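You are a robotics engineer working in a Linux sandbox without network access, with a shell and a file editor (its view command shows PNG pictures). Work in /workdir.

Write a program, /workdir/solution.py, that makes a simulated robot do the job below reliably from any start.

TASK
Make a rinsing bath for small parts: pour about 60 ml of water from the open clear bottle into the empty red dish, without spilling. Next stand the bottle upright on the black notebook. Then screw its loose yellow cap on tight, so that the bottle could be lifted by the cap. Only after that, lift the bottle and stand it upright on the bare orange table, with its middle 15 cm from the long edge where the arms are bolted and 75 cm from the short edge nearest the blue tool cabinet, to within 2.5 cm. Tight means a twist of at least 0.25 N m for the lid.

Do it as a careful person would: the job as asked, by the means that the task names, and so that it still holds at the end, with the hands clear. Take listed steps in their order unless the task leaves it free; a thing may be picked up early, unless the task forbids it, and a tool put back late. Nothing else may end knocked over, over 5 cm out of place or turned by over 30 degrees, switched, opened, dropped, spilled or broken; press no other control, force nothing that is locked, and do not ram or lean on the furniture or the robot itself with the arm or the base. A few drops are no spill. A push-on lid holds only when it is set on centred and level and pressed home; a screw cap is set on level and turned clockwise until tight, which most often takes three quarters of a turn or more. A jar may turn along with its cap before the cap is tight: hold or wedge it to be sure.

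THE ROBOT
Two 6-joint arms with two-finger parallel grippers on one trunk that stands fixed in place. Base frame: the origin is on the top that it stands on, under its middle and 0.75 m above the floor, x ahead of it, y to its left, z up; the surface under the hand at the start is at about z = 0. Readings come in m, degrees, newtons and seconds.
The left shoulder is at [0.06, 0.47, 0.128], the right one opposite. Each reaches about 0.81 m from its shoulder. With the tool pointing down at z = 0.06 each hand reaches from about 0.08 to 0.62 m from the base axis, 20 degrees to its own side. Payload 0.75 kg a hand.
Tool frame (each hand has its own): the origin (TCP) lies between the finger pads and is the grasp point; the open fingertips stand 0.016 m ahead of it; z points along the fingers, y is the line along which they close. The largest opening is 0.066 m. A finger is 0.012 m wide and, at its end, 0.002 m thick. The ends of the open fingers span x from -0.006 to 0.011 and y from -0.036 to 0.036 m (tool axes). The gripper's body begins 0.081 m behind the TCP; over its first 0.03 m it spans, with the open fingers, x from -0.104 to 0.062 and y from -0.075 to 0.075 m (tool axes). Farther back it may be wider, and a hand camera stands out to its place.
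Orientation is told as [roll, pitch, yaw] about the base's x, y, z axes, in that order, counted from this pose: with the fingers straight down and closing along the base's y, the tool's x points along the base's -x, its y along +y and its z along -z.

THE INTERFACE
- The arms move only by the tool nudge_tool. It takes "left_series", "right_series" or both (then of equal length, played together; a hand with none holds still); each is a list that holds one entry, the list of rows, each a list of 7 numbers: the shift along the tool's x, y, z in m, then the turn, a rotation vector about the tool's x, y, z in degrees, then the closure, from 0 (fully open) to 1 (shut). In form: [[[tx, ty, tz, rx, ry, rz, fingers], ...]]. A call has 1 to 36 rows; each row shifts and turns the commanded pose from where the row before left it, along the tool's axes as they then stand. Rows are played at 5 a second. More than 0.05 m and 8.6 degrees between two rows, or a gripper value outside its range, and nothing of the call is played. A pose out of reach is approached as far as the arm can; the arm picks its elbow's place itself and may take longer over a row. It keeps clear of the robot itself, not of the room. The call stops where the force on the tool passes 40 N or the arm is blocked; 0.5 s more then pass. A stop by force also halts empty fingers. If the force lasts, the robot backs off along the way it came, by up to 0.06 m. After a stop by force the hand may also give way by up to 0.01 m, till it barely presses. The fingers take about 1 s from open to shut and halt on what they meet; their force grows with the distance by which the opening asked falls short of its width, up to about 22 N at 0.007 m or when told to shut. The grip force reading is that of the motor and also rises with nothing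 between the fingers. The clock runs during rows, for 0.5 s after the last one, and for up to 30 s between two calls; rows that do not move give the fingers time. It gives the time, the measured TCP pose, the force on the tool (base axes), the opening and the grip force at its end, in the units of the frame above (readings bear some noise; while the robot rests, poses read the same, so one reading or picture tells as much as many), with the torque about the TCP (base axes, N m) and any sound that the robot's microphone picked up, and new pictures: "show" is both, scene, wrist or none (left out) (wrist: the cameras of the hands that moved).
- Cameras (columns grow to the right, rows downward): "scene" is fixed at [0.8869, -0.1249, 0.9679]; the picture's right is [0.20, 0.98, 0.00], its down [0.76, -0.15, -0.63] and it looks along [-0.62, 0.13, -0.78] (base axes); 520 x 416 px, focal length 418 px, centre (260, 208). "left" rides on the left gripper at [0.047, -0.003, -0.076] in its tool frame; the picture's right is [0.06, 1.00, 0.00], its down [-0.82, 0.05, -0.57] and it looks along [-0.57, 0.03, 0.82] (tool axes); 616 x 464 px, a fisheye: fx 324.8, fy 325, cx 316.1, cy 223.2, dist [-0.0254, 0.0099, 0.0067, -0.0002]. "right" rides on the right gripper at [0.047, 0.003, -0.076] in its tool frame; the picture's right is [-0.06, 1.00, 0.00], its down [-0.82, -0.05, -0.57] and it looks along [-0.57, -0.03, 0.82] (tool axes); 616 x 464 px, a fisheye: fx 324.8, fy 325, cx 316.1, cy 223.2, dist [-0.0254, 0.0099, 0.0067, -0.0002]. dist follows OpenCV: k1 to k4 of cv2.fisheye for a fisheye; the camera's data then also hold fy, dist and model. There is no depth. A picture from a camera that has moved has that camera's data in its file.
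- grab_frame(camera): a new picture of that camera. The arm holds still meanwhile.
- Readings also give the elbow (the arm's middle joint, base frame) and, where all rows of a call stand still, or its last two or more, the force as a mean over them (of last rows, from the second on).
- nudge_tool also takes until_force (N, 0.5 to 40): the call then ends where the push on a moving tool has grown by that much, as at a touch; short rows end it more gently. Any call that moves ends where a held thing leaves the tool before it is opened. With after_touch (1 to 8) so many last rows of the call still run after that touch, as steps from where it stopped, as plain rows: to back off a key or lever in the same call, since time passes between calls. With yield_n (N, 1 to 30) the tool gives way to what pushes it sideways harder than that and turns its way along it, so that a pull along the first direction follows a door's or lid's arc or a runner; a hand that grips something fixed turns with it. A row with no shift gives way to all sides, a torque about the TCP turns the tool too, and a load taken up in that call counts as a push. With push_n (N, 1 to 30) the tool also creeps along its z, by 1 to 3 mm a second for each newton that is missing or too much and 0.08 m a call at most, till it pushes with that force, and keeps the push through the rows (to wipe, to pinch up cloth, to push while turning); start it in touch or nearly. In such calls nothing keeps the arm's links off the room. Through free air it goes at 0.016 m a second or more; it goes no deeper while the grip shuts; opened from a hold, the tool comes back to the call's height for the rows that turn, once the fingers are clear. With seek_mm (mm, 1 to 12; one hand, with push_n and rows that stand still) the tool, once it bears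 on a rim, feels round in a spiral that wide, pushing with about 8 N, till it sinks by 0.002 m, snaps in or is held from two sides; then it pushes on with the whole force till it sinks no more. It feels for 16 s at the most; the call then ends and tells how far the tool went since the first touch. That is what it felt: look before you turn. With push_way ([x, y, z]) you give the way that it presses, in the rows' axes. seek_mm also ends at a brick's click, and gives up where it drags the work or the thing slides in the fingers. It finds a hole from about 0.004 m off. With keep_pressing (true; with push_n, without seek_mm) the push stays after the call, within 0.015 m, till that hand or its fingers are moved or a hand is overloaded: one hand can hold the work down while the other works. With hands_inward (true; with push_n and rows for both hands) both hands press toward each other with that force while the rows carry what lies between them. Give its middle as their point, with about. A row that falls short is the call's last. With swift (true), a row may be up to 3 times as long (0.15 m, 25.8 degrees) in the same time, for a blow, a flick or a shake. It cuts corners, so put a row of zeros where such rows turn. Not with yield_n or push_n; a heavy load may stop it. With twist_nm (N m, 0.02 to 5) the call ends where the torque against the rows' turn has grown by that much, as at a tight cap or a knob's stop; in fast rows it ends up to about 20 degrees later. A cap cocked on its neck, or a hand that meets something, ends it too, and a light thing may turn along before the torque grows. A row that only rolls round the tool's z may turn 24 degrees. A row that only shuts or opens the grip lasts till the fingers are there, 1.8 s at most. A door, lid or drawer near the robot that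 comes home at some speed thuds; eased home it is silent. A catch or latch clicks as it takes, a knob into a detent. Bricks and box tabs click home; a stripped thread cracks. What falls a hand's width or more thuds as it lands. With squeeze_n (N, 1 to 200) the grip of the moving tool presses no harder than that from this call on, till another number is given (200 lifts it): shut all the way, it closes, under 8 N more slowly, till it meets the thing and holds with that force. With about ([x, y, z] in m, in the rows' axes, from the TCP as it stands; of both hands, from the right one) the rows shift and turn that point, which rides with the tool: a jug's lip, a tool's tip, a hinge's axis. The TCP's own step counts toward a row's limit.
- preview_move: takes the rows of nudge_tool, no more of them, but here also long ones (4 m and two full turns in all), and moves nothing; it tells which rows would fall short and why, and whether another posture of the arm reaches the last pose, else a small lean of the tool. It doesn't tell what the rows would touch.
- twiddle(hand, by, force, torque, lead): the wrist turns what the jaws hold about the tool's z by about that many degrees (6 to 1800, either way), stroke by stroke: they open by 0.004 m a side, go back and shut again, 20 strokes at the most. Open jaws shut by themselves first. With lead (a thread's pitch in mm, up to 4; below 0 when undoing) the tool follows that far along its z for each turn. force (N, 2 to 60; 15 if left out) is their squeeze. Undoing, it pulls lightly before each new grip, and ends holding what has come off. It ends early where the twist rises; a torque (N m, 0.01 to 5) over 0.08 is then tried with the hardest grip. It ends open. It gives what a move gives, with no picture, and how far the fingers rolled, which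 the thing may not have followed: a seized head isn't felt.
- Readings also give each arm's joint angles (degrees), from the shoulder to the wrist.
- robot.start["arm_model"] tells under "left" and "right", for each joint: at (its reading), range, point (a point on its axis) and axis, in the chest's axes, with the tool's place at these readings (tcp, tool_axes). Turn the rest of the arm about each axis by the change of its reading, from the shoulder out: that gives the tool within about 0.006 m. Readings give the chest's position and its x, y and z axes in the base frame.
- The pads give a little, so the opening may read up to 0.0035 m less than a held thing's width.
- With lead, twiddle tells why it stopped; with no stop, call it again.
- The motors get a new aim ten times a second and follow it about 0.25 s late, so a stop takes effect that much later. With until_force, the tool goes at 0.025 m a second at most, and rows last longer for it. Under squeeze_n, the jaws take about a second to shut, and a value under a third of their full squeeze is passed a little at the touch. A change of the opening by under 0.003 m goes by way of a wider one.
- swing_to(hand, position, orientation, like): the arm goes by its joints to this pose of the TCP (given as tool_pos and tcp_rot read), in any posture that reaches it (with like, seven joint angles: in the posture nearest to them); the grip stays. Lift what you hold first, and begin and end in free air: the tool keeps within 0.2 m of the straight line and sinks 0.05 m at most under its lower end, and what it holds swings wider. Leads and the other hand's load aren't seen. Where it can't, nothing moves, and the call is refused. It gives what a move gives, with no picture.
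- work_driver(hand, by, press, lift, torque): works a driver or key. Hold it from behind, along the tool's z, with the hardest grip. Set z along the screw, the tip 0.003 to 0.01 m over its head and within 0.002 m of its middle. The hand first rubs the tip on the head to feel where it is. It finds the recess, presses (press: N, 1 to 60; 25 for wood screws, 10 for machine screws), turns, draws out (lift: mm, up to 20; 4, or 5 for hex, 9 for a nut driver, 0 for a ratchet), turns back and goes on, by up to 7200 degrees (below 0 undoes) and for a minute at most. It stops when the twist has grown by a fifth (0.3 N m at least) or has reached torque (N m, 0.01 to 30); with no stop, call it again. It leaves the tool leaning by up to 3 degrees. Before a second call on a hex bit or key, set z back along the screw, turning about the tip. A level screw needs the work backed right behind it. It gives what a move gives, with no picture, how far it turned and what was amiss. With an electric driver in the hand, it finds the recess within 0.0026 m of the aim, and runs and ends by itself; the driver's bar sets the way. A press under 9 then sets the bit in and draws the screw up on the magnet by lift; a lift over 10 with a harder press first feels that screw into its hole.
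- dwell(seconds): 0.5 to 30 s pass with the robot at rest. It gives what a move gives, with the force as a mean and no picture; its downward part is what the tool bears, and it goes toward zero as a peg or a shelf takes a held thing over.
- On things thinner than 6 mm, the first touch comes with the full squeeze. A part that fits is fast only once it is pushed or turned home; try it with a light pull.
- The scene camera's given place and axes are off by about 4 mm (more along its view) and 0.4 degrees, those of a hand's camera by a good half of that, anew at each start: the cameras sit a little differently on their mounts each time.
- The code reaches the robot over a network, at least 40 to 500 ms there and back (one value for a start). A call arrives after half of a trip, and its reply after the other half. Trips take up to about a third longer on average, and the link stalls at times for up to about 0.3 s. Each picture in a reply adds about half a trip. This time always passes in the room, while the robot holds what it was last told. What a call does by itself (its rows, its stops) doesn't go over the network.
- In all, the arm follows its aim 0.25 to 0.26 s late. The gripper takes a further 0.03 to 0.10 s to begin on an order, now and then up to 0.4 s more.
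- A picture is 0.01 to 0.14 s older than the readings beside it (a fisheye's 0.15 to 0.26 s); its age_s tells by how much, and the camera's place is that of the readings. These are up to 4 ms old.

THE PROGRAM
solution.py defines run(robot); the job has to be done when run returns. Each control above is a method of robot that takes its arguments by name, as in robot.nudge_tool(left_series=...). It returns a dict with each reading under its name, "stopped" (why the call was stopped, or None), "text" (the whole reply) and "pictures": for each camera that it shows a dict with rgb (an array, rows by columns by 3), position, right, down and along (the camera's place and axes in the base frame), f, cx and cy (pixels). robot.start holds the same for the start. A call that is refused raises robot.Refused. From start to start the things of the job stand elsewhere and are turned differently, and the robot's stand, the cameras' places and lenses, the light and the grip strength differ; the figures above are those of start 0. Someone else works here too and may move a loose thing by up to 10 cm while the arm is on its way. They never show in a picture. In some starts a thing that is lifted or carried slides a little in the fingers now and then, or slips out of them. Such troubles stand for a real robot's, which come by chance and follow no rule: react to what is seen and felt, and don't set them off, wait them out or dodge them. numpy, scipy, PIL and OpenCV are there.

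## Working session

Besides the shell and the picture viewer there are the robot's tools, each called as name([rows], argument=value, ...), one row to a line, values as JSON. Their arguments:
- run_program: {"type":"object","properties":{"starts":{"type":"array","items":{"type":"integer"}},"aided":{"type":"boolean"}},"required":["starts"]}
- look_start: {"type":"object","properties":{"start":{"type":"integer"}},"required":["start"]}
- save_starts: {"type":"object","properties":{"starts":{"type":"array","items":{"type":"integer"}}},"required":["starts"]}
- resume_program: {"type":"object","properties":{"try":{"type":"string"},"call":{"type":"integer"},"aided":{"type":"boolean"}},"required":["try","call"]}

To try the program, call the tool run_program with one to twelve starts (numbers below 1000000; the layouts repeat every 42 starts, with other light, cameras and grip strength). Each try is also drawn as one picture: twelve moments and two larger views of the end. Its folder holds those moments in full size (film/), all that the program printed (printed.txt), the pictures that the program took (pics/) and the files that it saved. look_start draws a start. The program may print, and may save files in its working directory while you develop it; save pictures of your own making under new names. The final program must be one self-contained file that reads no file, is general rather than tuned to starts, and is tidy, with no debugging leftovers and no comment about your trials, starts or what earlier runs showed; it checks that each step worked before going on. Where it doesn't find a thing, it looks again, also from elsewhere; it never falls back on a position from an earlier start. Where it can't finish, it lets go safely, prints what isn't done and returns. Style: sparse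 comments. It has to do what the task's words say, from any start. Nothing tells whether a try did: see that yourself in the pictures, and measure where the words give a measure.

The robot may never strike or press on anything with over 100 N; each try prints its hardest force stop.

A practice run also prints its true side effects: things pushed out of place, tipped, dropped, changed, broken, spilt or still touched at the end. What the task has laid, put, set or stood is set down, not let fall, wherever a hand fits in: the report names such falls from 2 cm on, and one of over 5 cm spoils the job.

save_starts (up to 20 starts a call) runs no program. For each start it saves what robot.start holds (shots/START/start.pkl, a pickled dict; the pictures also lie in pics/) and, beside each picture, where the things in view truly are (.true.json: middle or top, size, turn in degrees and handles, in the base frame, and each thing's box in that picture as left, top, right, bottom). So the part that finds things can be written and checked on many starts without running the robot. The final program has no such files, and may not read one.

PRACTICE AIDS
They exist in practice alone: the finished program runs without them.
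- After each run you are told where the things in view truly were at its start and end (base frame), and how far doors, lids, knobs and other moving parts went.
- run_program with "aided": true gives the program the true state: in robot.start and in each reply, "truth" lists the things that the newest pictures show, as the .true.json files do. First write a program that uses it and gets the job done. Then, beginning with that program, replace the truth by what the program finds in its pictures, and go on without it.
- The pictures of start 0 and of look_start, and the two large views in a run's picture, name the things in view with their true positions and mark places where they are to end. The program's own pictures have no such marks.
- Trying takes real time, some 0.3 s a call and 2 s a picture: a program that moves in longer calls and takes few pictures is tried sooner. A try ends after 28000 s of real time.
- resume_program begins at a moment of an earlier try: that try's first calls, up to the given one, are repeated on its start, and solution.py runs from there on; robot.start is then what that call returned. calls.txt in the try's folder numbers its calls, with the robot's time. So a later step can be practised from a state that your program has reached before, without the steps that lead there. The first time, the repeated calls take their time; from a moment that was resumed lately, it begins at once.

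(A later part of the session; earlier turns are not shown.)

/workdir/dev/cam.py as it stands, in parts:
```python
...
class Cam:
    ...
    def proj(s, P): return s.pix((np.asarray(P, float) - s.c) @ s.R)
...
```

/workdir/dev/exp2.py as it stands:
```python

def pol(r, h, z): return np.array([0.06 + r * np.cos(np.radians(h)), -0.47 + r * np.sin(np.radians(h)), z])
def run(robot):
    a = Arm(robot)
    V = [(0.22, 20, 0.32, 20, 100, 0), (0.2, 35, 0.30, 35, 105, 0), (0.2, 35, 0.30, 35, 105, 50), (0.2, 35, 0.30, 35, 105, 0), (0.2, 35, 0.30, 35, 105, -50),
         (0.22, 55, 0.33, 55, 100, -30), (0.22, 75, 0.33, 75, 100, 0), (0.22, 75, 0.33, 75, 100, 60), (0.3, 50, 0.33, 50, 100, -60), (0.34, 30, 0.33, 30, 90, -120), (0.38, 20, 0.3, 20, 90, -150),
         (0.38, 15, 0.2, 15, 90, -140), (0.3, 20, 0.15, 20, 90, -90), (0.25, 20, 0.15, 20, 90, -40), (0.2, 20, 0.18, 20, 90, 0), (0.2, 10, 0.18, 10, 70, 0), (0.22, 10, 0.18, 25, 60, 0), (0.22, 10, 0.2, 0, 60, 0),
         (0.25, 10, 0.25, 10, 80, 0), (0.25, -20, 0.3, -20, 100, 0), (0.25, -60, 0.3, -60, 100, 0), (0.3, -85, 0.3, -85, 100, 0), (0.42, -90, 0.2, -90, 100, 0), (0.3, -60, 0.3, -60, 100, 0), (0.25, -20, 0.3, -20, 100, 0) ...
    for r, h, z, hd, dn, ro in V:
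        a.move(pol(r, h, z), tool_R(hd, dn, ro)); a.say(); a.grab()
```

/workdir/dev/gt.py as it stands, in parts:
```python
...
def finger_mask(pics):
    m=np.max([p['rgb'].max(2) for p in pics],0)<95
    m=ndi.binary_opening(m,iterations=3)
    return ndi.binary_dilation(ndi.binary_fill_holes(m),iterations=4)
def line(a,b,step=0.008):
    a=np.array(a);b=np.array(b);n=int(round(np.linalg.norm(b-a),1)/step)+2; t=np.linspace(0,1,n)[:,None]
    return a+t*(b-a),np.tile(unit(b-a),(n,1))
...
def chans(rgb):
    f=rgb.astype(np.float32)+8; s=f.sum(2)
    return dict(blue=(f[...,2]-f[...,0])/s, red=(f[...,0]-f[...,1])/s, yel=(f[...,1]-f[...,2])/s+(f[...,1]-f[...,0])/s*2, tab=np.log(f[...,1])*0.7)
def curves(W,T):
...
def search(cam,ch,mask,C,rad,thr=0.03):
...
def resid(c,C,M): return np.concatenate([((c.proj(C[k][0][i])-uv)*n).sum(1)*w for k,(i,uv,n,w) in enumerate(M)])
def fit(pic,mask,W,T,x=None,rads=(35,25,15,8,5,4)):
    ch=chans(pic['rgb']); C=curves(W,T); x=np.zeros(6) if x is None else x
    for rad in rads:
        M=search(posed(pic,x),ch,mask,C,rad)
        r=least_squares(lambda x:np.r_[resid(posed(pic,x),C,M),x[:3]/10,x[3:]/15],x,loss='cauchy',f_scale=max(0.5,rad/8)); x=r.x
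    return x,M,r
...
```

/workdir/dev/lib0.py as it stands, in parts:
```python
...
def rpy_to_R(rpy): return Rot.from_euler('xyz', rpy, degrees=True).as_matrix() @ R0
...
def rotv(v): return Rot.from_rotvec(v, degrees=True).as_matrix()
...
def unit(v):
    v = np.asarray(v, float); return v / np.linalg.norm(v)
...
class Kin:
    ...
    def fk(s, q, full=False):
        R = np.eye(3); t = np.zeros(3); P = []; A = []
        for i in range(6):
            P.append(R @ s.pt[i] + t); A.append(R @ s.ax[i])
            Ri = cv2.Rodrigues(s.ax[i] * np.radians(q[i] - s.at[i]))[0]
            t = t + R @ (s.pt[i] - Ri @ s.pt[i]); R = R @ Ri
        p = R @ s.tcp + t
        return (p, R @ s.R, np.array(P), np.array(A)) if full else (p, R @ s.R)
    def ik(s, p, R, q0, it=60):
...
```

```bash
cd /workdir; cat > dev/gt2.py <<'E'
from gt import *
np.set_printoptions(precision=2,suppress=True,linewidth=200)
W,X=pickle.load(open('/workdir/dev/gt.pkl','rb'))
st=pickle.load(open('/workdir/shots/0/start.pkl','rb')); k=Kin(st)
D={}
for s in (0,42,84):
    L=pickle.load(open(f'/workdir/runs/006_start{s}/log.pkl','rb'))
    for i,l in enumerate(L):
        if i in(21,22,23): continue
        d=l['d']; p=np.array(d['right_tool_pos']); R=rpy_to_R(d['right_tcp_rot']); q=np.array(d['right_joint angles'])[k.idx]
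        c=Cam(l['pic']); x=X[s,i]
        Rt=rotv(x[:3])@R; pt=c.c+x[3:]/1000+rotv(x[:3])@(p-c.c)
        q1,_=k.ik(p,R,q); q2,_=k.ik(pt,Rt,q1)
        D[s,i]=(q,q2-q1,(pt-p)*1000,R.T@(c.c-p)*1000, R.T@x[:3])
for i in range(26):
    if (0,i) in D: print(i,D[0,i][0].round(0),'dq',D[0,i][1],D[42,i][1],D[84,i][1],'dp',D[0,i][2].round(0))
print(D[0,1][3],D[42,1][3],D[84,1][3])
E
cd dev; python3 gt2.py
```

```text
0 [ 20. -18.  92.   0. 116.   0.] dq [-0.31  0.92 -1.63 -0.26  2.59 -1.25] [ 0.45  0.61 -1.09 -0.09  1.67 -0.11] [ 0.95  1.12 -2.56 -0.27  2.98  0.42] dp [-2. -3.  5.]
1 [ 35. -18.  97.  -0. 117.   0.] dq [-0.41  0.88 -1.43 -0.42  2.53 -1.43] [-0.97  0.74 -1.2  -0.3   2.18 -1.41] [-0.98  1.02 -1.96 -0.44  2.6  -1.04] dp [-1. -4.  5.]
2 [ 35. -18.  97.  -0. 117.  50.] dq [-1.23  0.96 -1.51 -0.32  2.48 -2.26] [-1.24  0.91 -1.28 -0.25  2.17 -2.59] [-1.11  1.52 -2.11 -0.24  2.68 -2.44] dp [ 1. -5.  5.]
3 [ 35. -18.  97.  -0. 117.   0.] dq [-0.39  0.83 -1.33 -0.42  2.54 -1.43] [-0.46  0.74 -1.06 -0.27  2.23 -0.92] [ 0.11  1.1  -1.73 -0.47  2.63 -0.25] dp [-1. -4.  5.]
4 [ 35. -18.  97.  -0. 117. -50.] dq [-0.54  0.71 -1.37 -0.54  2.76 -1.67] [-0.4   0.76 -1.17 -0.24  2.64 -1.02] [-0.04  0.8  -1.65 -0.57  2.87 -0.19] dp [-1. -5.  6.]
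5 [ 55. -17.  89.  -0. 118. -30.] dq [-0.45  0.41 -1.06 -0.6   2.75 -1.6 ] [-1.11  0.36 -0.58 -0.28  2.5  -1.69] [-1.17  0.5  -0.91 -0.6   2.76 -1.96] dp [-1. -7.  5.]
6 [ 75. -17.  89.  -0. 118.   0.] dq [-0.36  0.08 -0.53 -0.63  2.54 -1.53] [-1.44  0.08 -0.34 -0.44  2.24 -2.24] [-0.81  0.43 -1.06 -0.76  2.73 -2.09] dp [ 1. -8.  4.]
7 [ 76. -17.  89.  -0. 118.  60.] dq [-0.55  0.04 -0.55 -0.69  2.4  -1.71] [-0.62 -0.04 -0.31 -0.74  2.1  -2.2 ] [-0.41  0.5  -1.03 -0.82  2.51 -2.35] dp [ 2. -8.  4.]
8 [ 50.  -2.  73.  -0. 119. -60.] dq [-0.5   0.56 -1.57 -0.59  3.07 -1.65] [-0.4   0.54 -1.24 -0.39  2.86 -1.29] [-0.09  0.55 -1.79 -0.69  3.22 -0.76] dp [-0. -7.  6.]
9 [  31.   -1.   71.   -0.  110. -119.] dq [-0.74  1.01 -2.1  -0.4   3.14 -1.85] [-0.33  0.86 -1.63 -0.48  3.25 -0.87] [-0.24  0.59 -1.79 -0.53  3.16 -0.92] dp [-1. -7.  5.]
10 [  20.    6.   69.   -0.  106. -150.] dq [-0.27  1.32 -2.43 -0.54  3.24 -1.5 ] [ 0.01  0.92 -1.76 -0.63  3.21 -0.94] [-0.23  0.97 -2.1  -0.42  3.18 -1.09] dp [-1. -4.  4.]
11 [  15.    6.   90.   -0.   86. -140.] dq [-0.34  1.18 -1.96 -0.5   2.97 -1.4 ] [-0.08  0.97 -1.82 -0.51  3.23 -1.23] [-0.17  0.86 -2.16 -0.41  3.3  -1.45] dp [-0. -4.  3.]
12 [ 20.  -8. 115.  -0.  74. -90.] dq [-0.46  0.61 -1.06 -0.37  2.3  -1.5 ] [-0.24  0.83 -1.13 -0.26  2.3  -1.6 ] [-0.19  0.62 -1.43 -0.48  2.57 -1.77] dp [-1. -4.  2.]
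13 [ 20. -17. 124.  -0.  74. -40.] dq [-0.38  0.83 -0.98 -0.32  2.12 -1.41] [-0.13  0.99 -0.94 -0.22  1.95 -1.32] [ 0.16  0.96 -1.24 -0.43  2.21 -1.57] dp [-1. -3.  1.]
14 [ 20. -29. 127.  -0.  82.  -0.] dq [-0.11  0.62 -0.71 -0.37  1.73 -1.06] [-0.12  0.63 -0.36 -0.25  1.19 -1.22] [ 0.58  0.85 -0.96 -0.54  1.71 -0.8 ] dp [-2. -2.  2.]
15 [ 11. -44. 137.  -0.  67.   0.] dq [ 0.58  0.53 -0.36 -0.65  1.09 -0.97] [ 1.11  1.32 -0.83 -0.83  1.45 -0.54] [ 1.95  1.33 -1.11 -1.    1.95  0.23] dp [-2. -0. -1.]
16 [ -2. -45. 141.  15.  58. -32.] dq [ 0.49  1.11 -0.57 -0.27  1.18 -0.85] [ 1.11  1.19 -0.63 -0.9   1.09  0.14] [ 1.94  0.87 -0.81 -1.55  1.42  1.21] dp [-1.  2. -2.]
17 [ 18. -46. 138. -10.  60.  21.] dq [ 1.86  1.27 -0.41 -2.08  1.03  0.85] [ 1.15  1.11 -0.19 -1.32  0.55 -0.16] [ 2.3   1.42 -0.7  -1.83  1.3   0.67] dp [ 1.  1. -2.]
18 [ 10. -28. 113.  -0.  84.   0.] dq [ 0.87 -0.11 -0.33 -0.8   1.43 -0.56] [ 0.94 -0.56  0.61 -0.78  0.33 -0.4 ] [ 1.59 -0.42  0.08 -1.13  0.84  0.31] dp [-4.  0.  2.]
19 [-20. -13.  91.   0. 112.  -0.] dq [-0.39  1.72 -2.05  0.26  2.69 -1.27] [ 0.02  1.   -1.04  0.47  1.79 -1.08] [ 0.83  1.45 -1.73  0.19  2.25 -0.72] dp [ 0. -1.  3.]
20 [-60. -13.  91.   0. 112.  -0.] dq [-0.03  2.23 -2.37  0.59  3.09 -0.7 ] [ 0.85  2.08 -1.95  0.59  2.75 -0.51] [ 1.66  1.96 -2.22  0.43  3.24 -0.17] dp [ 2. -1.  3.]
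24 [-20. -12.  91.   0. 112.  -0.] dq [-0.33  1.65 -1.99  0.24  2.65 -1.19] [-0.35  1.54 -1.6   0.21  2.36 -0.69] [-1.16  1.99 -2.39  0.15  2.9  -0.63] dp [ 0. -1.  3.]
25 [ 19. -17.  92.  -0. 116.  -0.] dq [-0.19  0.78 -1.54 -0.27  2.59 -1.14] [-0.86  0.6  -0.97 -0.09  2.15 -1.12] [-0.55  0.98 -1.55 -0.37  2.62 -0.7 ] dp [-2. -3.  5.]
[ 47.73   3.82 -75.8 ] [ 46.85   3.35 -76.44] [ 47.61   2.78 -76.24]
```

```bash
cd /workdir/dev; cat >> gt.py <<'E'
E
cat > gt3.py <<'E'
from gt import *
import gt, json
np.set_printoptions(precision=2,suppress=True,linewidth=200)
W,X=pickle.load(open('/workdir/dev/gt.pkl','rb'))
def truth(s):
    T={}
    for c in ['scene','right','left']:
        for t in json.load(open(f'/workdir/shots/{s}/pics/000_{c}.true.json'))['things']: T[t['name']]=t
    return T
if __name__=='__main__':
  S=[pickle.load(open(f'/workdir/shots/{s}/start.pkl','rb')) for s in range(46)]
  mask=finger_mask([s['pictures']['right'] for s in S[:12]])
  for s in range(0,46,2):
    T=truth(s); m=T['small cutting mat']['centre']; sh=np.array([m[0]-0.49,m[1]+0.276,0])
    pic=dict(S[s]['pictures']['right']); pic['position']=pic['position']-sh
    TT=dict(dish=np.array(T['red parts dish']['centre'][:2])-sh[:2],cap=(0.08,-0.3),nb=np.array(T['notebook']['centre'][:2])-sh[:2],nby=T['notebook']['yaw'])
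    x,M,r=fit(pic,mask,W,TT)
    cov=np.sqrt(np.diag(np.linalg.inv(r.jac.T@r.jac)))*0.5
    print(s,S[s]['right_tool_pos'],x,'sd',cov[:3].max().round(2),cov[3:].max().round(1),len(r.fun),np.median(np.abs(r.fun)).round(2))
E
python3 gt3.py
```

```text
0 [0.2731, -0.4249, 0.3216] [-0.67  2.03  0.93  2.25 -1.    5.15] sd 0.13 0.8 259 0.13
2 [0.3227, -0.4096, 0.3216] [-4.71  0.45 -2.72  5.58 -0.82  4.99] sd 0.2 1.2 168 0.17
4 [0.2813, -0.361, 0.3763] [-1.44  1.62 -0.4   0.76  1.06  2.7 ] sd 0.12 0.9 264 0.17
6 [0.2619, -0.3601, 0.3216] [-1.72  0.62  2.4   2.21 -1.95  3.58] sd 0.1 0.7 265 0.2
8 [0.3072, -0.3749, 0.3438] [-3.55 -0.65 -2.61  1.68  5.31  5.02] sd 0.16 1.1 195 0.11
10 [0.3147, -0.4657, 0.3442] [-1.89 -1.36  0.25 -2.49 -6.34  6.59] sd 0.22 1.4 168 0.15
12 [0.3075, -0.4507, 0.3211] [ 1.01  3.81 -1.16  7.44 -2.64  7.3 ] sd 0.23 1.5 230 0.14
14 [0.2653, -0.361, 0.3208] [ 0.69 -0.06  2.77 -0.7   1.18  7.33] sd 0.15 0.9 204 0.14
16 [0.2719, -0.3182, 0.3213] [ 1.12  3.01 -4.45  4.35  2.83  6.12] sd 0.11 0.8 241 0.18
18 [0.3229, -0.397, 0.3206] [  3.27   4.35   0.99  19.72 -19.13  10.35] sd 0.35 2.3 150 0.19
20 [0.2784, -0.3129, 0.3545] [ 1.51 -0.23 -3.46 -1.45  5.49  4.49] sd 0.19 1.4 181 0.12
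22 [0.2849, -0.3067, 0.3207] [-0.71 -2.47  2.18  0.73  0.58 -0.17] sd 0.16 1.0 156 0.21
24 [0.349, -0.4273, 0.321] [ 1.58  1.29  0.39  4.2  -2.29  7.13] sd 0.17 1.1 175 0.16
26 [0.3123, -0.3854, 0.321] [ 0.75 -1.24  1.46  1.53 -1.9   4.38] sd 0.14 0.9 187 0.16
28 [0.3411, -0.4014, 0.321] [ -4.6    1.13   1.57 -25.8   93.37  54.65] sd 0.26 2.1 135 0.1
30 [0.342, -0.4713, 0.3213] [-2.91 -1.03 -0.96 -0.04 -4.07  4.85] sd 0.31 1.8 168 0.19
32 [0.3647, -0.4449, 0.3202] [  3.4    6.81  -2.63  30.36 -17.69  20.8 ] sd 0.54 3.9 131 0.33
34 [0.286, -0.3058, 0.3435] [ 0.73  0.46  2.55  1.13 -0.17  5.05] sd 0.13 0.9 212 0.1
36 [0.3358, -0.3899, 0.3211] [ 0.4   1.6   2.39 -0.97 -6.62  7.53] sd 0.25 1.5 174 0.15
38 [0.3359, -0.4781, 0.321] [ 3.14  1.46  3.98  5.54 -7.65  5.09] sd 0.18 1.1 192 0.14Traceback (most recent call last):
  File "/workdir/dev/gt3.py", line 14, in <module>
    T=truth(s); m=T['small cutting mat']['centre']; sh=np.array([m[0]-0.49,m[1]+0.276,0])
                  ~^^^^^^^^^^^^^^^^^^^^^
KeyError: 'small cutting mat'
```

```bash
cd /workdir; sed -i "s/; a.say(); a.grab()/; a.grab()/" dev/exp2.py; cat dev/lib0.py dev/lib1.py dev/exp2.py > solution.py
```

```text
(no output)
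```

run_program(starts=[2,16,38])

```text
start 2: the program ran to its end; ended at 54 s after 52 calls; force stops 0; side effects: none; picture: runs/007_start2/film.png
truly, at the start (base frame, m): water bottle middle [0.059, -0.169, 0.107], turned 93.0 degrees; red parts dish middle [0.23, -0.308, 0.023], turned -90.0 degrees; notebook middle [0.399, -0.361, 0.013], turned 7.0 degrees; table front strip top [0.04, 0.2, 0.0], turned -90.0 degrees; front port wheel middle [0.455, 0.426, 0.144], turned to -0.0 degrees (shut 0.0, open 360.0); mouse cord middle [0.387, 0.5, 0.006]; mouse scroll wheel middle [0.366, 0.294, 0.025], turned to 0.0 degrees (shut 0.0, open 360.0); computer mouse middle [0.357, 0.263, 0.019], turned -106.0 degrees; pliers middle [0.289, -0.628, 0.008], turned -10.0 degrees; small cutting mat middle [0.49, -0.226, 0.005], turned -89.0 degrees; rear port wheel middle [0.404, -0.04, 0.178], turned to -0.0 degrees (shut 0.0, open 360.0); marker pen middle [0.27, -0.705, 0.009], turned -6.0 degrees; lid middle [0.08, -0.25, 0.007], turned -90.0 degrees; pendant reverse key middle [0.306, 0.791, 0.033], slid to -0.0 (shut 0.0, open 0.002)
truly, at the end (base frame, m): water bottle middle [0.059, -0.169, 0.107], turned 93.0 degrees; red parts dish middle [0.23, -0.308, 0.023], turned -90.0 degrees; notebook middle [0.399, -0.361, 0.013], turned 7.0 degrees; table front strip top [0.04, 0.2, 0.0], turned -90.0 degrees; front port wheel middle [0.455, 0.426, 0.144], turned to -0.0 degrees (shut 0.0, open 360.0); mouse cord middle [0.387, 0.5, 0.006]; mouse scroll wheel middle [0.366, 0.294, 0.025], turned to 0.0 degrees (shut 0.0, open 360.0); computer mouse middle [0.357, 0.263, 0.019], turned -106.0 degrees; pliers middle [0.289, -0.628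, 0.008], turned -10.0 degrees; lid middle [0.08, -0.25, 0.007], turned -90.0 degrees; rear port wheel middle [0.404, -0.04, 0.178], turned to -0.0 degrees (shut 0.0, open 360.0); small cutting mat middle [0.49, -0.226, 0.005], turned -89.0 degrees; marker pen middle [0.27, -0.705, 0.009], turned -6.0 degrees; pendant reverse key middle [0.306, 0.791, 0.033], slid to -0.0 (shut 0.0, open 0.002)
truly, parts that move: front port wheel turns from 0 (shut) to 360 (open) degrees: -0 at the start, -0 to -0 on the way, -0 at the end; mouse scroll wheel turns from 0 (shut) to 360 (open) degrees: 0 at the start, 0 to 0 on the way, 0 at the end; rear port wheel turns from 0 (shut) to 360 (open) degrees: -0 at the start, -0 to -0 on the way, -0 at the end; pendant reverse key slides from 0 (shut) to 2 (open) mm: -0 at the start, -0 to -0 on the way, -0 at the end

start 16: the program ran to its end; ended at 54 s after 52 calls; force stops 0; side effects: none; picture: runs/007_start16/film.png
truly, at the start (base frame, m): water bottle middle [0.112, -0.069, 0.107], turned 135.0 degrees; red parts dish middle [0.23, -0.357, 0.023], turned -90.0 degrees; notebook middle [0.483, -0.304, 0.013], turned 147.0 degrees; table front strip top [0.04, 0.15, 0.0], turned -90.0 degrees; front port wheel middle [0.455, 0.376, 0.144], turned to -0.0 degrees (shut 0.0, open 360.0); rear port wheel middle [0.404, -0.09, 0.178], turned to -0.0 degrees (shut 0.0, open 360.0); mouse cord middle [0.387, 0.45, 0.006]; lid middle [0.08, -0.3, 0.007], turned -90.0 degrees; mouse scroll wheel middle [0.365, 0.244, 0.025], turned to 0.0 degrees (shut 0.0, open 360.0); small cutting mat middle [0.49, -0.276, 0.005], turned -89.0 degrees; green wire spool middle [0.572, 0.375, 0.056], turned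 -90.0 degrees; pendant reverse key middle [0.306, 0.741, 0.033], slid to -0.0 (shut 0.0, open 0.002); computer mouse middle [0.357, 0.213, 0.019], turned -106.0 degrees; pendant power knob middle [0.258, 0.764, 0.037], turned to 0.0 degrees (shut 0.0, open 90.0); pendant spin key middle [0.302, 0.77, 0.033], slid to -0.0 (shut 0.0, open 0.002); radio pendant middle [0.327, 0.774, 0.015], turned -82.0 degrees
truly, at the end (base frame, m): water bottle middle [0.112, -0.069, 0.107], turned 135.0 degrees; red parts dish middle [0.23, -0.357, 0.023], turned -90.0 degrees; notebook middle [0.483, -0.304, 0.013], turned 147.0 degrees; table front strip top [0.04, 0.15, 0.0], turned -90.0 degrees; front port wheel middle [0.455, 0.376, 0.144], turned to -0.0 degrees (shut 0.0, open 360.0); mouse cord middle [0.387, 0.45, 0.006]; rear port wheel middle [0.404, -0.09, 0.178], turned to -0.0 degrees (shut 0.0, open 360.0); lid middle [0.08, -0.3, 0.007], turned -90.0 degrees; mouse scroll wheel middle [0.365, 0.244, 0.025], turned to 0.0 degrees (shut 0.0, open 360.0); green wire spool middle [0.572, 0.375, 0.056], turned -90.0 degrees; pendant reverse key middle [0.306, 0.741, 0.033], slid to -0.0 (shut 0.0, open 0.002); small cutting mat middle [0.49, -0.276, 0.005], turned -89.0 degrees; computer mouse middle [0.357, 0.213, 0.019], turned -106.0 degrees; pendant power knob middle [0.258, 0.764, 0.037], turned to 0.0 degrees (shut 0.0, open 90.0); pendant spin key middle [0.302, 0.77, 0.033], slid to -0.0 (shut 0.0, open 0.002); pliers middle [0.29, -0.678, 0.008], turned -10.0 degrees
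truly, parts that move: front port wheel turns from 0 (shut) to 360 (open) degrees: -0 at the start, -0 to -0 on the way, -0 at the end; rear port wheel turns from 0 (shut) to 360 (open) degrees: -0 at the start, -0 to -0 on the way, -0 at the end; mouse scroll wheel turns from 0 (shut) to 360 (open) degrees: 0 at the start, 0 to 0 on the way, 0 at the end; pendant reverse key slides from 0 (shut) to 2 (open) mm: -0 at the start, -0 to -0 on the way, -0 at the end; pendant power knob turns from 0 (shut) to 90 (open) degrees: 0 at the start, 0 to 0 on the way, 0 at the end; pendant spin key slides from 0 (shut) to 2 (open) mm: -0 at the start, -0 to -0 on the way, -0 at the end; pendant forward key slides from 0 (shut) to 2 (open) mm: -0 at the start, -0 to -0 on the way, -0 at the end

start 38: the program ran to its end; ended at 61 s after 52 calls; force stops 0; side effects: none; picture: runs/007_start38/film.png
truly, at the start (base frame, m): water bottle middle [0.031, -0.188, 0.107], turned 177.0 degrees; red parts dish middle [0.23, -0.358, 0.023], turned -90.0 degrees; notebook middle [0.433, -0.386, 0.013], turned 93.0 degrees; table front strip top [0.04, 0.15, 0.0], turned -90.0 degrees; front port wheel middle [0.455, 0.376, 0.144], turned to -0.0 degrees (shut 0.0, open 360.0); mouse cord middle [0.387, 0.45, 0.006]; pliers middle [0.289, -0.678, 0.008], turned -10.0 degrees; mouse scroll wheel middle [0.365, 0.244, 0.025], turned to 0.0 degrees (shut 0.0, open 360.0); pendant reverse key middle [0.306, 0.741, 0.033], slid to -0.0 (shut 0.0, open 0.002); small cutting mat middle [0.49, -0.276, 0.005], turned -89.0 degrees; computer mouse middle [0.357, 0.213, 0.019], turned -106.0 degrees; pendant power knob middle [0.259, 0.764, 0.037], turned to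 0.0 degrees (shut 0.0, open 90.0); rear port wheel middle [0.404, -0.09, 0.178], turned to -0.0 degrees (shut 0.0, open 360.0); pendant spin key middle [0.302, 0.77, 0.033], slid to -0.0 (shut 0.0, open 0.002); marker pen middle [0.27, -0.755, 0.009], turned -6.0 degrees; radio pendant middle [0.327, 0.774, 0.015], turned -82.0 degrees
truly, at the end (base frame, m): water bottle middle [0.031, -0.188, 0.107], turned 177.0 degrees; red parts dish middle [0.23, -0.358, 0.023], turned -90.0 degrees; notebook middle [0.433, -0.386, 0.013], turned 93.0 degrees; table front strip top [0.04, 0.15, 0.0], turned -90.0 degrees; front port wheel middle [0.455, 0.376, 0.144], turned to -0.0 degrees (shut 0.0, open 360.0); mouse cord middle [0.387, 0.45, 0.006]; rear port wheel middle [0.404, -0.09, 0.178], turned to -0.0 degrees (shut 0.0, open 360.0); lid middle [0.08, -0.3, 0.007], turned -90.0 degrees; mouse scroll wheel middle [0.365, 0.244, 0.025], turned to 0.0 degrees (shut 0.0, open 360.0); pendant reverse key middle [0.306, 0.741, 0.033], slid to -0.0 (shut 0.0, open 0.002); small cutting mat middle [0.49, -0.276, 0.005], turned -89.0 degrees; computer mouse middle [0.357, 0.213, 0.019], turned -106.0 degrees; pendant power knob middle [0.259, 0.764, 0.037], turned to 0.0 degrees (shut 0.0, open 90.0); pendant spin key middle [0.302, 0.77, 0.033], slid to -0.0 (shut 0.0, open 0.002); pliers middle [0.289, -0.678, 0.008], turned -10.0 degrees; radio pendant middle [0.327, 0.774, 0.015], turned -82.0 degrees
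truly, parts that move: front port wheel turns from 0 (shut) to 360 (open) degrees: -0 at the start, -0 to -0 on the way, -0 at the end; mouse scroll wheel turns from 0 (shut) to 360 (open) degrees: 0 at the start, 0 to 0 on the way, 0 at the end; pendant reverse key slides from 0 (shut) to 2 (open) mm: -0 at the start, -0 to -0 on the way, -0 at the end; pendant power knob turns from 0 (shut) to 90 (open) degrees: 0 at the start, 0 to 0 on the way, 0 at the end; rear port wheel turns from 0 (shut) to 360 (open) degrees: -0 at the start, -0 to -0 on the way, -0 at the end; pendant spin key slides from 0 (shut) to 2 (open) mm: -0 at the start, -0 to -0 on the way, -0 at the end; pendant forward key slides from 0 (shut) to 2 (open) mm: -0 at the start, -0 to -0 on the way, -0 at the end
```

```bash
cd /workdir/dev; cat > gt4.py <<'E'
from gt3 import *
import glob
st=pickle.load(open('/workdir/shots/0/start.pkl','rb')); k=Kin(st)
def grav(q):
    p,R,P,A=k.fk(q,True)
    ms=[(0.8,(P[1]+P[2])/2,1),(0.35,(P[2]+P[3])/2,2),(0.4,(P[3]+P[4])/2,3),(0.1,(P[4]+P[5])/2,4),(0.6,P[5]+R@[-0.01,0,-0.01],5)]
    return np.array([sum(A[j]@np.cross(c-P[j],[0,0,-9.81*m]) for m,c,l in ms if l>=j) for j in range(6)])
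def model(l,v):
    q=l['q']; dq=v[:6]+v[6:12]*l['tau']+v[23:29]*np.tanh(l['tau']/0.05)
    p0,Ra=l['fk']; p1,Rb=k.fk(q+dq)
    c=Cam(l['pic']); Rc=Ra.T@c.R; pc=Ra.T@(c.c-p0)
    B=rotv([v[18],v[19],0]); o=np.array([0.06,-0.47,0])
    c.R=B@Rb@rotv(v[12:15])@Rc; c.c=o+B@(p1+Rb@(pc+v[15:18]/1000)-o)+v[20:23]/1000-l['sh']
    return c
if __name__=='__main__':
  OUT={}
  for s in (0,42,84,2,16,38):
    T=truth(s%42); m=T['small cutting mat']['centre']; sh=np.array([m[0]-0.49,m[1]+0.276,0])
    TT=dict(dish=np.array(T['red parts dish']['centre'][:2])-sh[:2],cap=(0.08,-0.3),nb=np.array(T['notebook']['centre'][:2])-sh[:2],nby=T['notebook']['yaw'])
    L=pickle.load(open(glob.glob(f'/workdir/runs/00[67]_start{s}/log.pkl')[0],'rb')); mask=finger_mask([l['pic'] for l in L]); C=curves(W,TT)
    for l in L: l['q']=np.array(l['d']['right_joint angles'])[k.idx]; l['tau']=grav(l['q']); l['fk']=k.fk(l['q']); l['sh']=sh; l['ch']=chans(l['pic']['rgb'])
    v=np.zeros(29); sig=np.r_[[3]*6,[0.001]*6,[.3]*3,[2.5]*3,[.001]*2,[.001]*3,[.001]*6]
    def solve(v,sig,rad,idx):
        Ms={i:search(model(L[i],v),L[i]['ch'],mask,C,rad) for i in idx}
        free=sig>0.01
        def f(u):
            w=v.copy(); w[free]=u
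            return np.concatenate([resid(model(L[i],w),C,Ms[i]) for i in idx]+[u/sig[free]])
        r=least_squares(f,v[free],loss='cauchy',f_scale=max(0.7,rad/8),max_nfev=10); w=v.copy(); w[free]=r.x
        return w,np.median(np.abs(r.fun)),Ms
    for rad in (40,25,12,6): v,e,Ms=solve(v,sig,rad,range(1,10))
    for rad in (10,5): v,e,Ms=solve(v,sig,rad,range(26))
    print(s,'offsets',v[:6],'mount',v[12:18],'res',e.round(2))
    sig[[7,8,9,10]]=1; v1,e,_=solve(v,sig,5,range(26)); print('   +sag',v1[:6],v1[6:12],v1[12:18],e.round(2))
    sig[18:20]=1; sig[20:23]=5; v2,e,Ms=solve(v1,sig,5,range(26)); print('   +base',v2[:6],v2[6:12],v2[12:23],e.round(2))
    OUT[s]=([{a:b for a,b in l.items() if a!='ch'} for l in L],v2,Ms,TT)
  for o in OUT.values():
    for l in o[0]: l['pic']=dict(l['pic'],rgb=None)
  pickle.dump(OUT,open('gt4.pkl','wb'))
E
time python3 gt4.py
```

```text
0 offsets [ 0.03  1.04 -1.85 -0.7   2.89 -1.03] mount [-0.19 -0.35 -0.05  1.72  0.45  2.76] res 0.64
   +sag [ 0.25  1.89 -2.54 -0.79  2.91 -0.88] [ 0.   -0.23  0.15  0.2  -0.95  0.  ] [-0.26 -0.49  0.    2.65  0.53  3.12] 0.61
   +base [-0.    0.64 -2.9  -0.22  2.89 -0.99] [ 0.   -0.07  0.55  0.52 -0.35  0.  ] [-0.09 -0.11  0.01  0.52  1.49  1.13 -0.   -0.21  5.83 -1.5  -1.1 ] 0.28
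42 offsets [ 0.18  1.08 -1.78 -0.78  2.96 -0.66] mount [-0.35 -0.62  0.02  1.55  0.09  3.27] res 0.85
   +sag [ 0.38  2.22 -0.76 -0.83  3.04 -0.54] [ 0.   -0.32 -0.38  2.37 -0.41  0.  ] [-0.28 -0.81  0.02  2.37  0.79  3.84] 0.72
   +base [ 0.16  0.81  0.03 -0.38  2.79 -0.68] [ 0.   -0.17 -0.24  2.82  0.2   0.  ] [-0.26 -0.47  0.05  0.41  0.91  1.77  0.04 -0.19  5.53 -0.54 -0.69] 0.61
84 offsets [  0.58   0.99  -1.39  -0.94   2.55 -36.95] mount [-0.01 -0.71 36.77 -8.29 30.21 -0.32] res 0.88
   +sag [  0.76   2.57   1.47  -1.01   2.88 -55.  ] [ 0.   -0.43 -1.05  2.86  0.07  0.  ] [  0.4   -0.8   54.95 -21.88  42.06   1.51] 0.74
   +base [  0.62   1.     2.14  -0.61   2.54 -68.58] [ 0.   -0.23 -0.85  4.43  1.05  0.  ] [  0.33  -0.42  68.43 -34.17  44.44   2.41   0.08   0.03   5.11  -0.33   3.07] 0.7
2 offsets [ 2.15  0.71 -0.18 -5.53  1.    3.58] mount [-0.71 -0.12 -0.03  0.04 -2.93 -5.89] res 0.91
   +sag [ 2.49  1.95  1.54 -5.64  1.69  3.8 ] [ 0.   -0.36 -0.79  4.29  0.79  0.  ] [-0.71 -0.37 -0.01  1.12 -2.59 -2.02] 0.8
   +base [ 2.28  1.36  3.66 -5.66  1.95  3.41] [ 0.   -0.35 -1.34  7.26  2.56  0.  ] [-0.58 -0.47  0.08  1.13 -1.82  6.33  0.02  0.13  2.34  3.74  7.23] 0.72
16 offsets [-0.5   0.94 -1.58  2.04  2.45  4.76] mount [-0.46 -1.01  0.06  5.2  -0.55  2.15] res 0.94
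   +sag [-0.34  2.84  0.82  1.99  2.61  4.87] [ 0.   -0.51 -0.87  2.42 -0.43  0.  ] [-0.44 -1.18  0.08  5.76 -0.1   2.54] 0.79
   +base [-0.48  1.7   0.11  2.54  2.09  4.89] [ 0.   -0.36 -0.27  3.31  0.37  0.  ] [-0.15 -0.8   0.04  2.95  2.07  3.96  0.08 -0.07  5.1  -2.92  4.11] 0.66
38 offsets [-1.38  0.13 -1.19  2.57  2.35 -4.56] mount [-0.29 -0.76  0.03 -0.07 -1.69  2.29] res 0.71
   +sag [-1.37  0.9   1.36  2.53  2.21 -4.6 ] [ 0.   -0.27 -0.75 -0.23  0.13  0.  ] [-0.29 -0.81  0.05  0.54 -1.36  1.54] 0.69
   +base [-0.93 -0.11 -2.78  2.77  2.06 -4.06] [ 0.    0.    0.61  1.11 -0.11  0.  ] [-0.   -0.31 -0.02 -2.64  0.67  1.17  0.36  0.2   2.28 -3.75  1.33] 0.37
real	0m57.146s
user	1m25.762s
sys	0m0.296s
```

```bash
cd /workdir/dev; cat > gt5.py <<'E'
from gt4 import *
def gn(f,x,sig,x0=None,scale=0.7,it=6,noise=1.0):
    x=x.copy(); x0=np.zeros_like(x) if x0 is None else x0; fr=np.nonzero(sig>0)[0]
    for _ in range(it):
        r=f(x); J=np.empty((len(r),len(fr)))
        for a,j in enumerate(fr):
            y=x.copy(); y[j]+=sig[j]*1e-3; J[:,a]=(f(y)-r)/1e-3
        w=1/(1+(r/scale)**2)/noise**2; H=J.T@(J*w[:,None])+np.eye(len(fr))
        d=-np.linalg.solve(H,J.T@(w*r)+(x-x0)[fr]/sig[fr]); x[fr]+=d*sig[fr]
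    return x,f(x),np.linalg.inv(H)*np.outer(sig[fr],sig[fr])
if __name__=='__main__':
  OUT={}
  for s in (0,42,2,16,38):
    T=truth(s%42); m=T['small cutting mat']['centre']; sh=np.array([m[0]-0.49,m[1]+0.276,0])
    TT=dict(dish=np.array(T['red parts dish']['centre'][:2])-sh[:2],cap=(0.08,-0.3),nb=np.array(T['notebook']['centre'][:2])-sh[:2],nby=T['notebook']['yaw'])
    L=pickle.load(open(glob.glob(f'/workdir/runs/00[67]_start{s}/log.pkl')[0],'rb')); mask=finger_mask([l['pic'] for l in L]); C=curves(W,TT)
    for l in L: l['q']=np.array(l['d']['right_joint angles'])[k.idx]; l['tau']=grav(l['q']); l['fk']=k.fk(l['q']); l['sh']=sh; l['ch']=chans(l['pic']['rgb'])
    v=np.zeros(29); sig=np.r_[[3]*6,[0]*6,[.3]*3,[2.5]*3,[0]*2,[0]*3,[0]*6]
    def solve(v,sig,rad,idx):
        Ms={i:search(model(L[i],v),L[i]['ch'],mask,C,rad) for i in idx}
        v,r,_=gn(lambda w:np.concatenate([resid(model(L[i],w),C,Ms[i]) for i in idx]),v,sig,scale=max(1,rad/6),noise=3)
        return v,np.median(np.abs(r)),Ms
    for rad in (40,25,12,6): v,e,Ms=solve(v,sig,rad,range(1,10))
    for rad in (10,5): v,e,Ms=solve(v,sig,rad,range(26))
    print(s,'offsets',v[:6],'mount',v[12:18],'res',e.round(2))
    sig[18:20]=1; sig[20:23]=5; v1,e,_=solve(v,sig,5,range(26)); print('   +base',v1[:6],v1[12:23],e.round(2))
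    sig[[7,8,9,10]]=1;  v2,e,Ms=solve(v1,sig,5,range(26)); print('   +sag',v2[:6],v2[6:12],v2[12:23],e.round(2))
    if s in (2,):
      for i,l in enumerate(L):
        c=model(l,v2); M=Ms[i]
        def f(x):
            d=Cam(l['pic']); d.R=rotv(x[:3])@c.R; d.c=c.c+x[3:]/1000; return resid(d,C,M)
        x,r,_=gn(f,np.zeros(6),np.array([1,1,1,5,5,5.]),noise=2)
        print('  ',i,x,np.median(np.abs(r)).round(2),[np.median(resid(c,[C[j]],[M[j]])).round(1) if len(M[j][0]) else None for j in range(7)].__repr__().replace('np.float64',''))
    OUT[s]=([{a:b for a,b in l.items() if a!='ch'} for l in L],v2,Ms,TT)
  for o in OUT.values():
    for l in o[0]: l['pic']=dict(l['pic'],rgb=None)
  pickle.dump(OUT,open('gt4.pkl','wb'))
E
time python3 gt5.py
```

```text
0 offsets [ 0.    1.04 -1.78 -0.67  2.84 -1.07] mount [-0.21 -0.29 -0.02  1.39  0.29  2.3 ] res 0.67
   +base [-0.01  0.25 -0.79 -0.24  2.7  -0.96] [-0.09 -0.11 -0.02  0.67  1.35 -0.1   0.03 -0.16  5.92 -1.15 -1.77] 0.35
   +sag [-0.08  0.55 -3.15 -0.2   2.79 -1.01] [ 0.    0.    0.67  0.45 -0.46  0.  ] [-0.07 -0.01 -0.02 -0.16  1.45  0.36  0.17 -0.35  6.12 -1.24 -1.4 ] 0.32
42 offsets [ 0.12  1.03 -1.58 -0.72  2.82 -0.7 ] mount [-0.36 -0.52  0.    1.03 -0.19  2.37] res 0.89
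   +base [ 0.01  0.07 -0.41 -0.34  2.61 -0.66] [-0.27 -0.26 -0.01 -0.38  0.8  -1.7   0.13 -0.13  5.71 -0.55 -3.46] 0.67
   +sag [-0.07  0.03 -0.41 -0.24  2.62 -0.89] [ 0.   -0.03  0.08  1.85 -0.37  0.  ] [-0.3  -0.28 -0.   -0.41  0.34 -0.97  0.07 -0.4   7.43  0.39 -2.84] 0.65
2 offsets [ 2.21  0.84 -0.52 -5.55  1.22  3.52] mount [-0.6  -0.24  0.05  0.93 -1.99 -4.17] res 0.95
   +base [ 2.03 -0.37 -0.33 -5.63  1.77  3.32] [-0.49 -0.26  0.05  1.48 -1.13 -5.08 -0.12  0.38  2.66  2.95 -4.04] 0.77
   +sag [ 2.03  0.47  1.4  -5.64  1.83  3.23] [ 0.   -0.2  -0.57  3.15  0.17  0.  ] [-0.5  -0.32  0.05  1.32 -1.43 -3.27 -0.03  0.22  2.65  3.62 -2.24] 0.75
   0 [ 0.42 -0.34 -0.36  2.65 -2.49  0.96] 0.26 [(4.2), (-0.7), None, (0.3), (-2.3), None, (1.4)]
   1 [ 0.33 -0.21 -0.54  2.18 -1.9   1.64] 0.31 [(2.7), (-0.9), None, (-1.1), (-0.3), (2.3), (1.1)]
   2 [ 0.34  0.14  0.64 -0.14 -0.9   0.89] 0.24 [(-2.0), (2.5), None, (-0.4), None, (2.1), (1.0)]
   3 [ 0.19 -0.09 -0.33 -0.6  -0.88  0.71] 0.37 [(-0.2), (-0.5), None, (-0.4), (-0.1), (0.6), (0.7)]
   4 [ 0.03 -0.15 -0.44 -1.11  0.48  2.  ] 0.15 [(0.9), (-1.1), (-1.0), (-0.8), (-1.8), (-0.0), None]
   5 [-0.13  0.3   0.01  1.99 -3.26 -0.15] 0.2 [(-0.1), (-2.0), (2.3), (-0.3), (-0.8), (-0.4), None]
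   6 [-0.15  0.17  0.24  1.71  0.06  0.8 ] 0.21 [(-0.2), (-0.0), (0.3), (-0.3), (-0.3), (-0.2), None]
   7 [-0.    0.46  0.75  2.35 -0.24  1.49] 0.22 [(-1.5), (1.2), (-0.6), (-0.0), (-0.3), None, (0.5)]
   8 [-0.06 -0.12 -0.22 -1.31  0.86  1.66] 0.17 [(-0.1), None, (-0.7), (-0.3), (0.1), (0.4), None]
   9 [-0.12 -0.14 -0.23 -1.19  1.06  1.87] 0.19 [(0.1), (-0.2), (-0.9), (-0.5), (0.1), (0.0), None]
   10 [-0.18 -0.16  0.09 -0.93  2.37  1.2 ] 0.36 [(0.4), (0.2), (-0.3), (-0.4), (0.1), (0.1), (0.7)]
   11 [0.01 0.38 0.68 2.24 0.07 1.92] 0.32 [(-3.0), (-2.5), None, (-2.0), (-0.6), (-2.8), None]
   12 [ 0.04 -0.08  0.56  1.33 -0.19 -1.08] 0.17 [(-0.0), (-3.0), (0.6), (0.7), None, (-0.5), None]
   13 [-0.22 -0.14  0.28 -0.01  0.74  0.05] 0.41 [(1.9), (0.3), (0.9), (-0.2), (-0.5), None, None]
   14 [-0.07 -0.16  0.53  0.74  0.49 -0.68] 0.39 [(0.0), (0.6), None, (0.2), (1.2), None, None]
   15 [-0.46  0.16  0.72  0.16  1.26  0.6 ] 0.18 [None, (2.0), None, (2.0), None, None, (3.4)]
   16 [-0.48 -0.59 -0.32 -1.26  2.59  0.96] 0.2 [(3.2), (-1.4), (-2.2), (0.0), None, None, None]
   17 [-0.23 -0.16  0.88  0.38 -2.65 -0.98] 0.21 [None, (0.0), None, (2.9), None, None, (1.7)]
   18 [-0.08 -0.5   0.03  0.35 -0.16 -1.03] 0.26 [None, (-0.6), None, (-2.3), None, None, (0.5)]
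   19 [ 0.24 -0.15  0.47  0.94 -1.67  0.08] 0.17 [(1.7), (0.7), None, (-0.2), None, (2.6), (0.3)]
   20 [ 0.09 -0.23  0.97  1.38  2.07 -0.73] 0.32 [None, (3.3), None, None, None, (3.1), (1.4)]
   21 [ 0.16 -0.04  0.57  0.83  0.22 -0.55] 0.11 [None, None, None, None, None, (1.0), (1.2)]
   22 [ 0.66  0.02  0.17 -0.29  2.08 -0.59] 0.09 [None, None, None, None, None, (-0.3), (6.0)]
   23 [-0.1   0.31 -0.18  0.26 -1.98 -3.44] 0.1 [None, (-3.6), None, None, None, (-0.3), (-0.3)]
   24 [ 0.22  0.11 -0.33  0.35 -5.31  0.24] 0.24 [(-0.1), (-3.5), None, (-1.2), None, (-1.0), (-0.6)]
   25 [ 0.25  0.07 -0.01  0.42 -2.89  0.41] 0.27 [(-0.0), (-0.9), None, (-0.6), (0.2), None, (0.6)]
16 offsets [-0.65  0.8  -1.31  2.13  2.29  4.63] mount [-0.4  -0.8   0.06  3.59 -0.48  1.06] res 0.96
   +base [-0.48 -0.01 -0.3   2.52  1.92  4.94] [-0.16 -0.47  0.03  1.88  1.93 -2.23  0.17  0.23  4.99 -2.82 -1.78] 0.76
   +sag [-0.63  1.41 -0.41  2.61  1.96  4.8 ] [ 0.   -0.24 -0.03  2.11 -0.3   0.  ] [-0.16 -0.52  0.03  1.38  2.03 -0.28  0.4  -0.24  5.65 -2.65 -0.  ] 0.74
38 offsets [-1.44  0.05 -1.09  2.6   2.29 -4.55] mount [-0.26 -0.67 -0.02 -0.55 -1.54  1.86] res 0.73
   +base [-0.92 -0.09 -0.67  2.73  1.97 -4.03] [-0.03 -0.32 -0.05 -2.07  0.49 -1.04  0.43  0.21  2.16 -3.27 -0.75] 0.42
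   +sag [-0.94 -0.14 -2.62  2.76  2.02 -4.04] [ 0.    0.02  0.57  0.79 -0.3   0.  ] [-0.01 -0.28 -0.05 -2.64  0.65  0.15  0.41  0.19  2.23 -3.58  0.34] 0.39
real	0m38.134s
user	0m42.046s
sys	0m0.553s
```

```bash
cd /workdir/dev; cat > prof.py <<'E'
from gt5 import *
O=pickle.load(open('gt4.pkl','rb')); v=O[0][1]
L=pickle.load(open('/workdir/runs/005_start0/log.pkl','rb')); o=[]
for l in L[4:6]:
    l['q']=np.array(l['d']['right_joint angles'])[k.idx]; l['tau']=grav(l['q']); l['fk']=k.fk(l['q']); l['sh']=0
    c=model(l,v); b=np.array([0.052,-0.217,0]); f=unit((b-c.c)*[1,1,0]); s=np.cross(f,[0,0,1]); print(c.c,np.linalg.norm((b-c.c)[:2]))
    res=0.00025; S,Z=np.meshgrid(np.arange(-0.05,0.05,res),np.arange(0.23,-0.03,-res))
    uv=c.proj(b+S[...,None]*s+Z[...,None]*[0,0,1]).astype(np.float32)
    im=cv2.remap(c.rgb,uv[...,0],uv[...,1],cv2.INTER_CUBIC)[...,::-1].copy(); im2=im.copy()
    for z in range(0,230,10): y=int((230-z)*4); cv2.line(im2,(0,y),(400,y),(255,255,0),1); cv2.putText(im2,str(z),(0,y-2),0,0.4,(0,0,0),1)
    for x in range(-40,41,10): cv2.line(im2,(200+4*x,0),(200+4*x,1040),(255,255,0),1)
    o+=[im,cv2.addWeighted(im,0.6,im2,0.4,0)]
cv2.imwrite('v.png',np.hstack(o))
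E
python3 prof.py
```

```text
[ 0.05 -0.36  0.26] 0.14725781891197506
[ 0.06 -0.37  0.18] 0.14811866361230064
```

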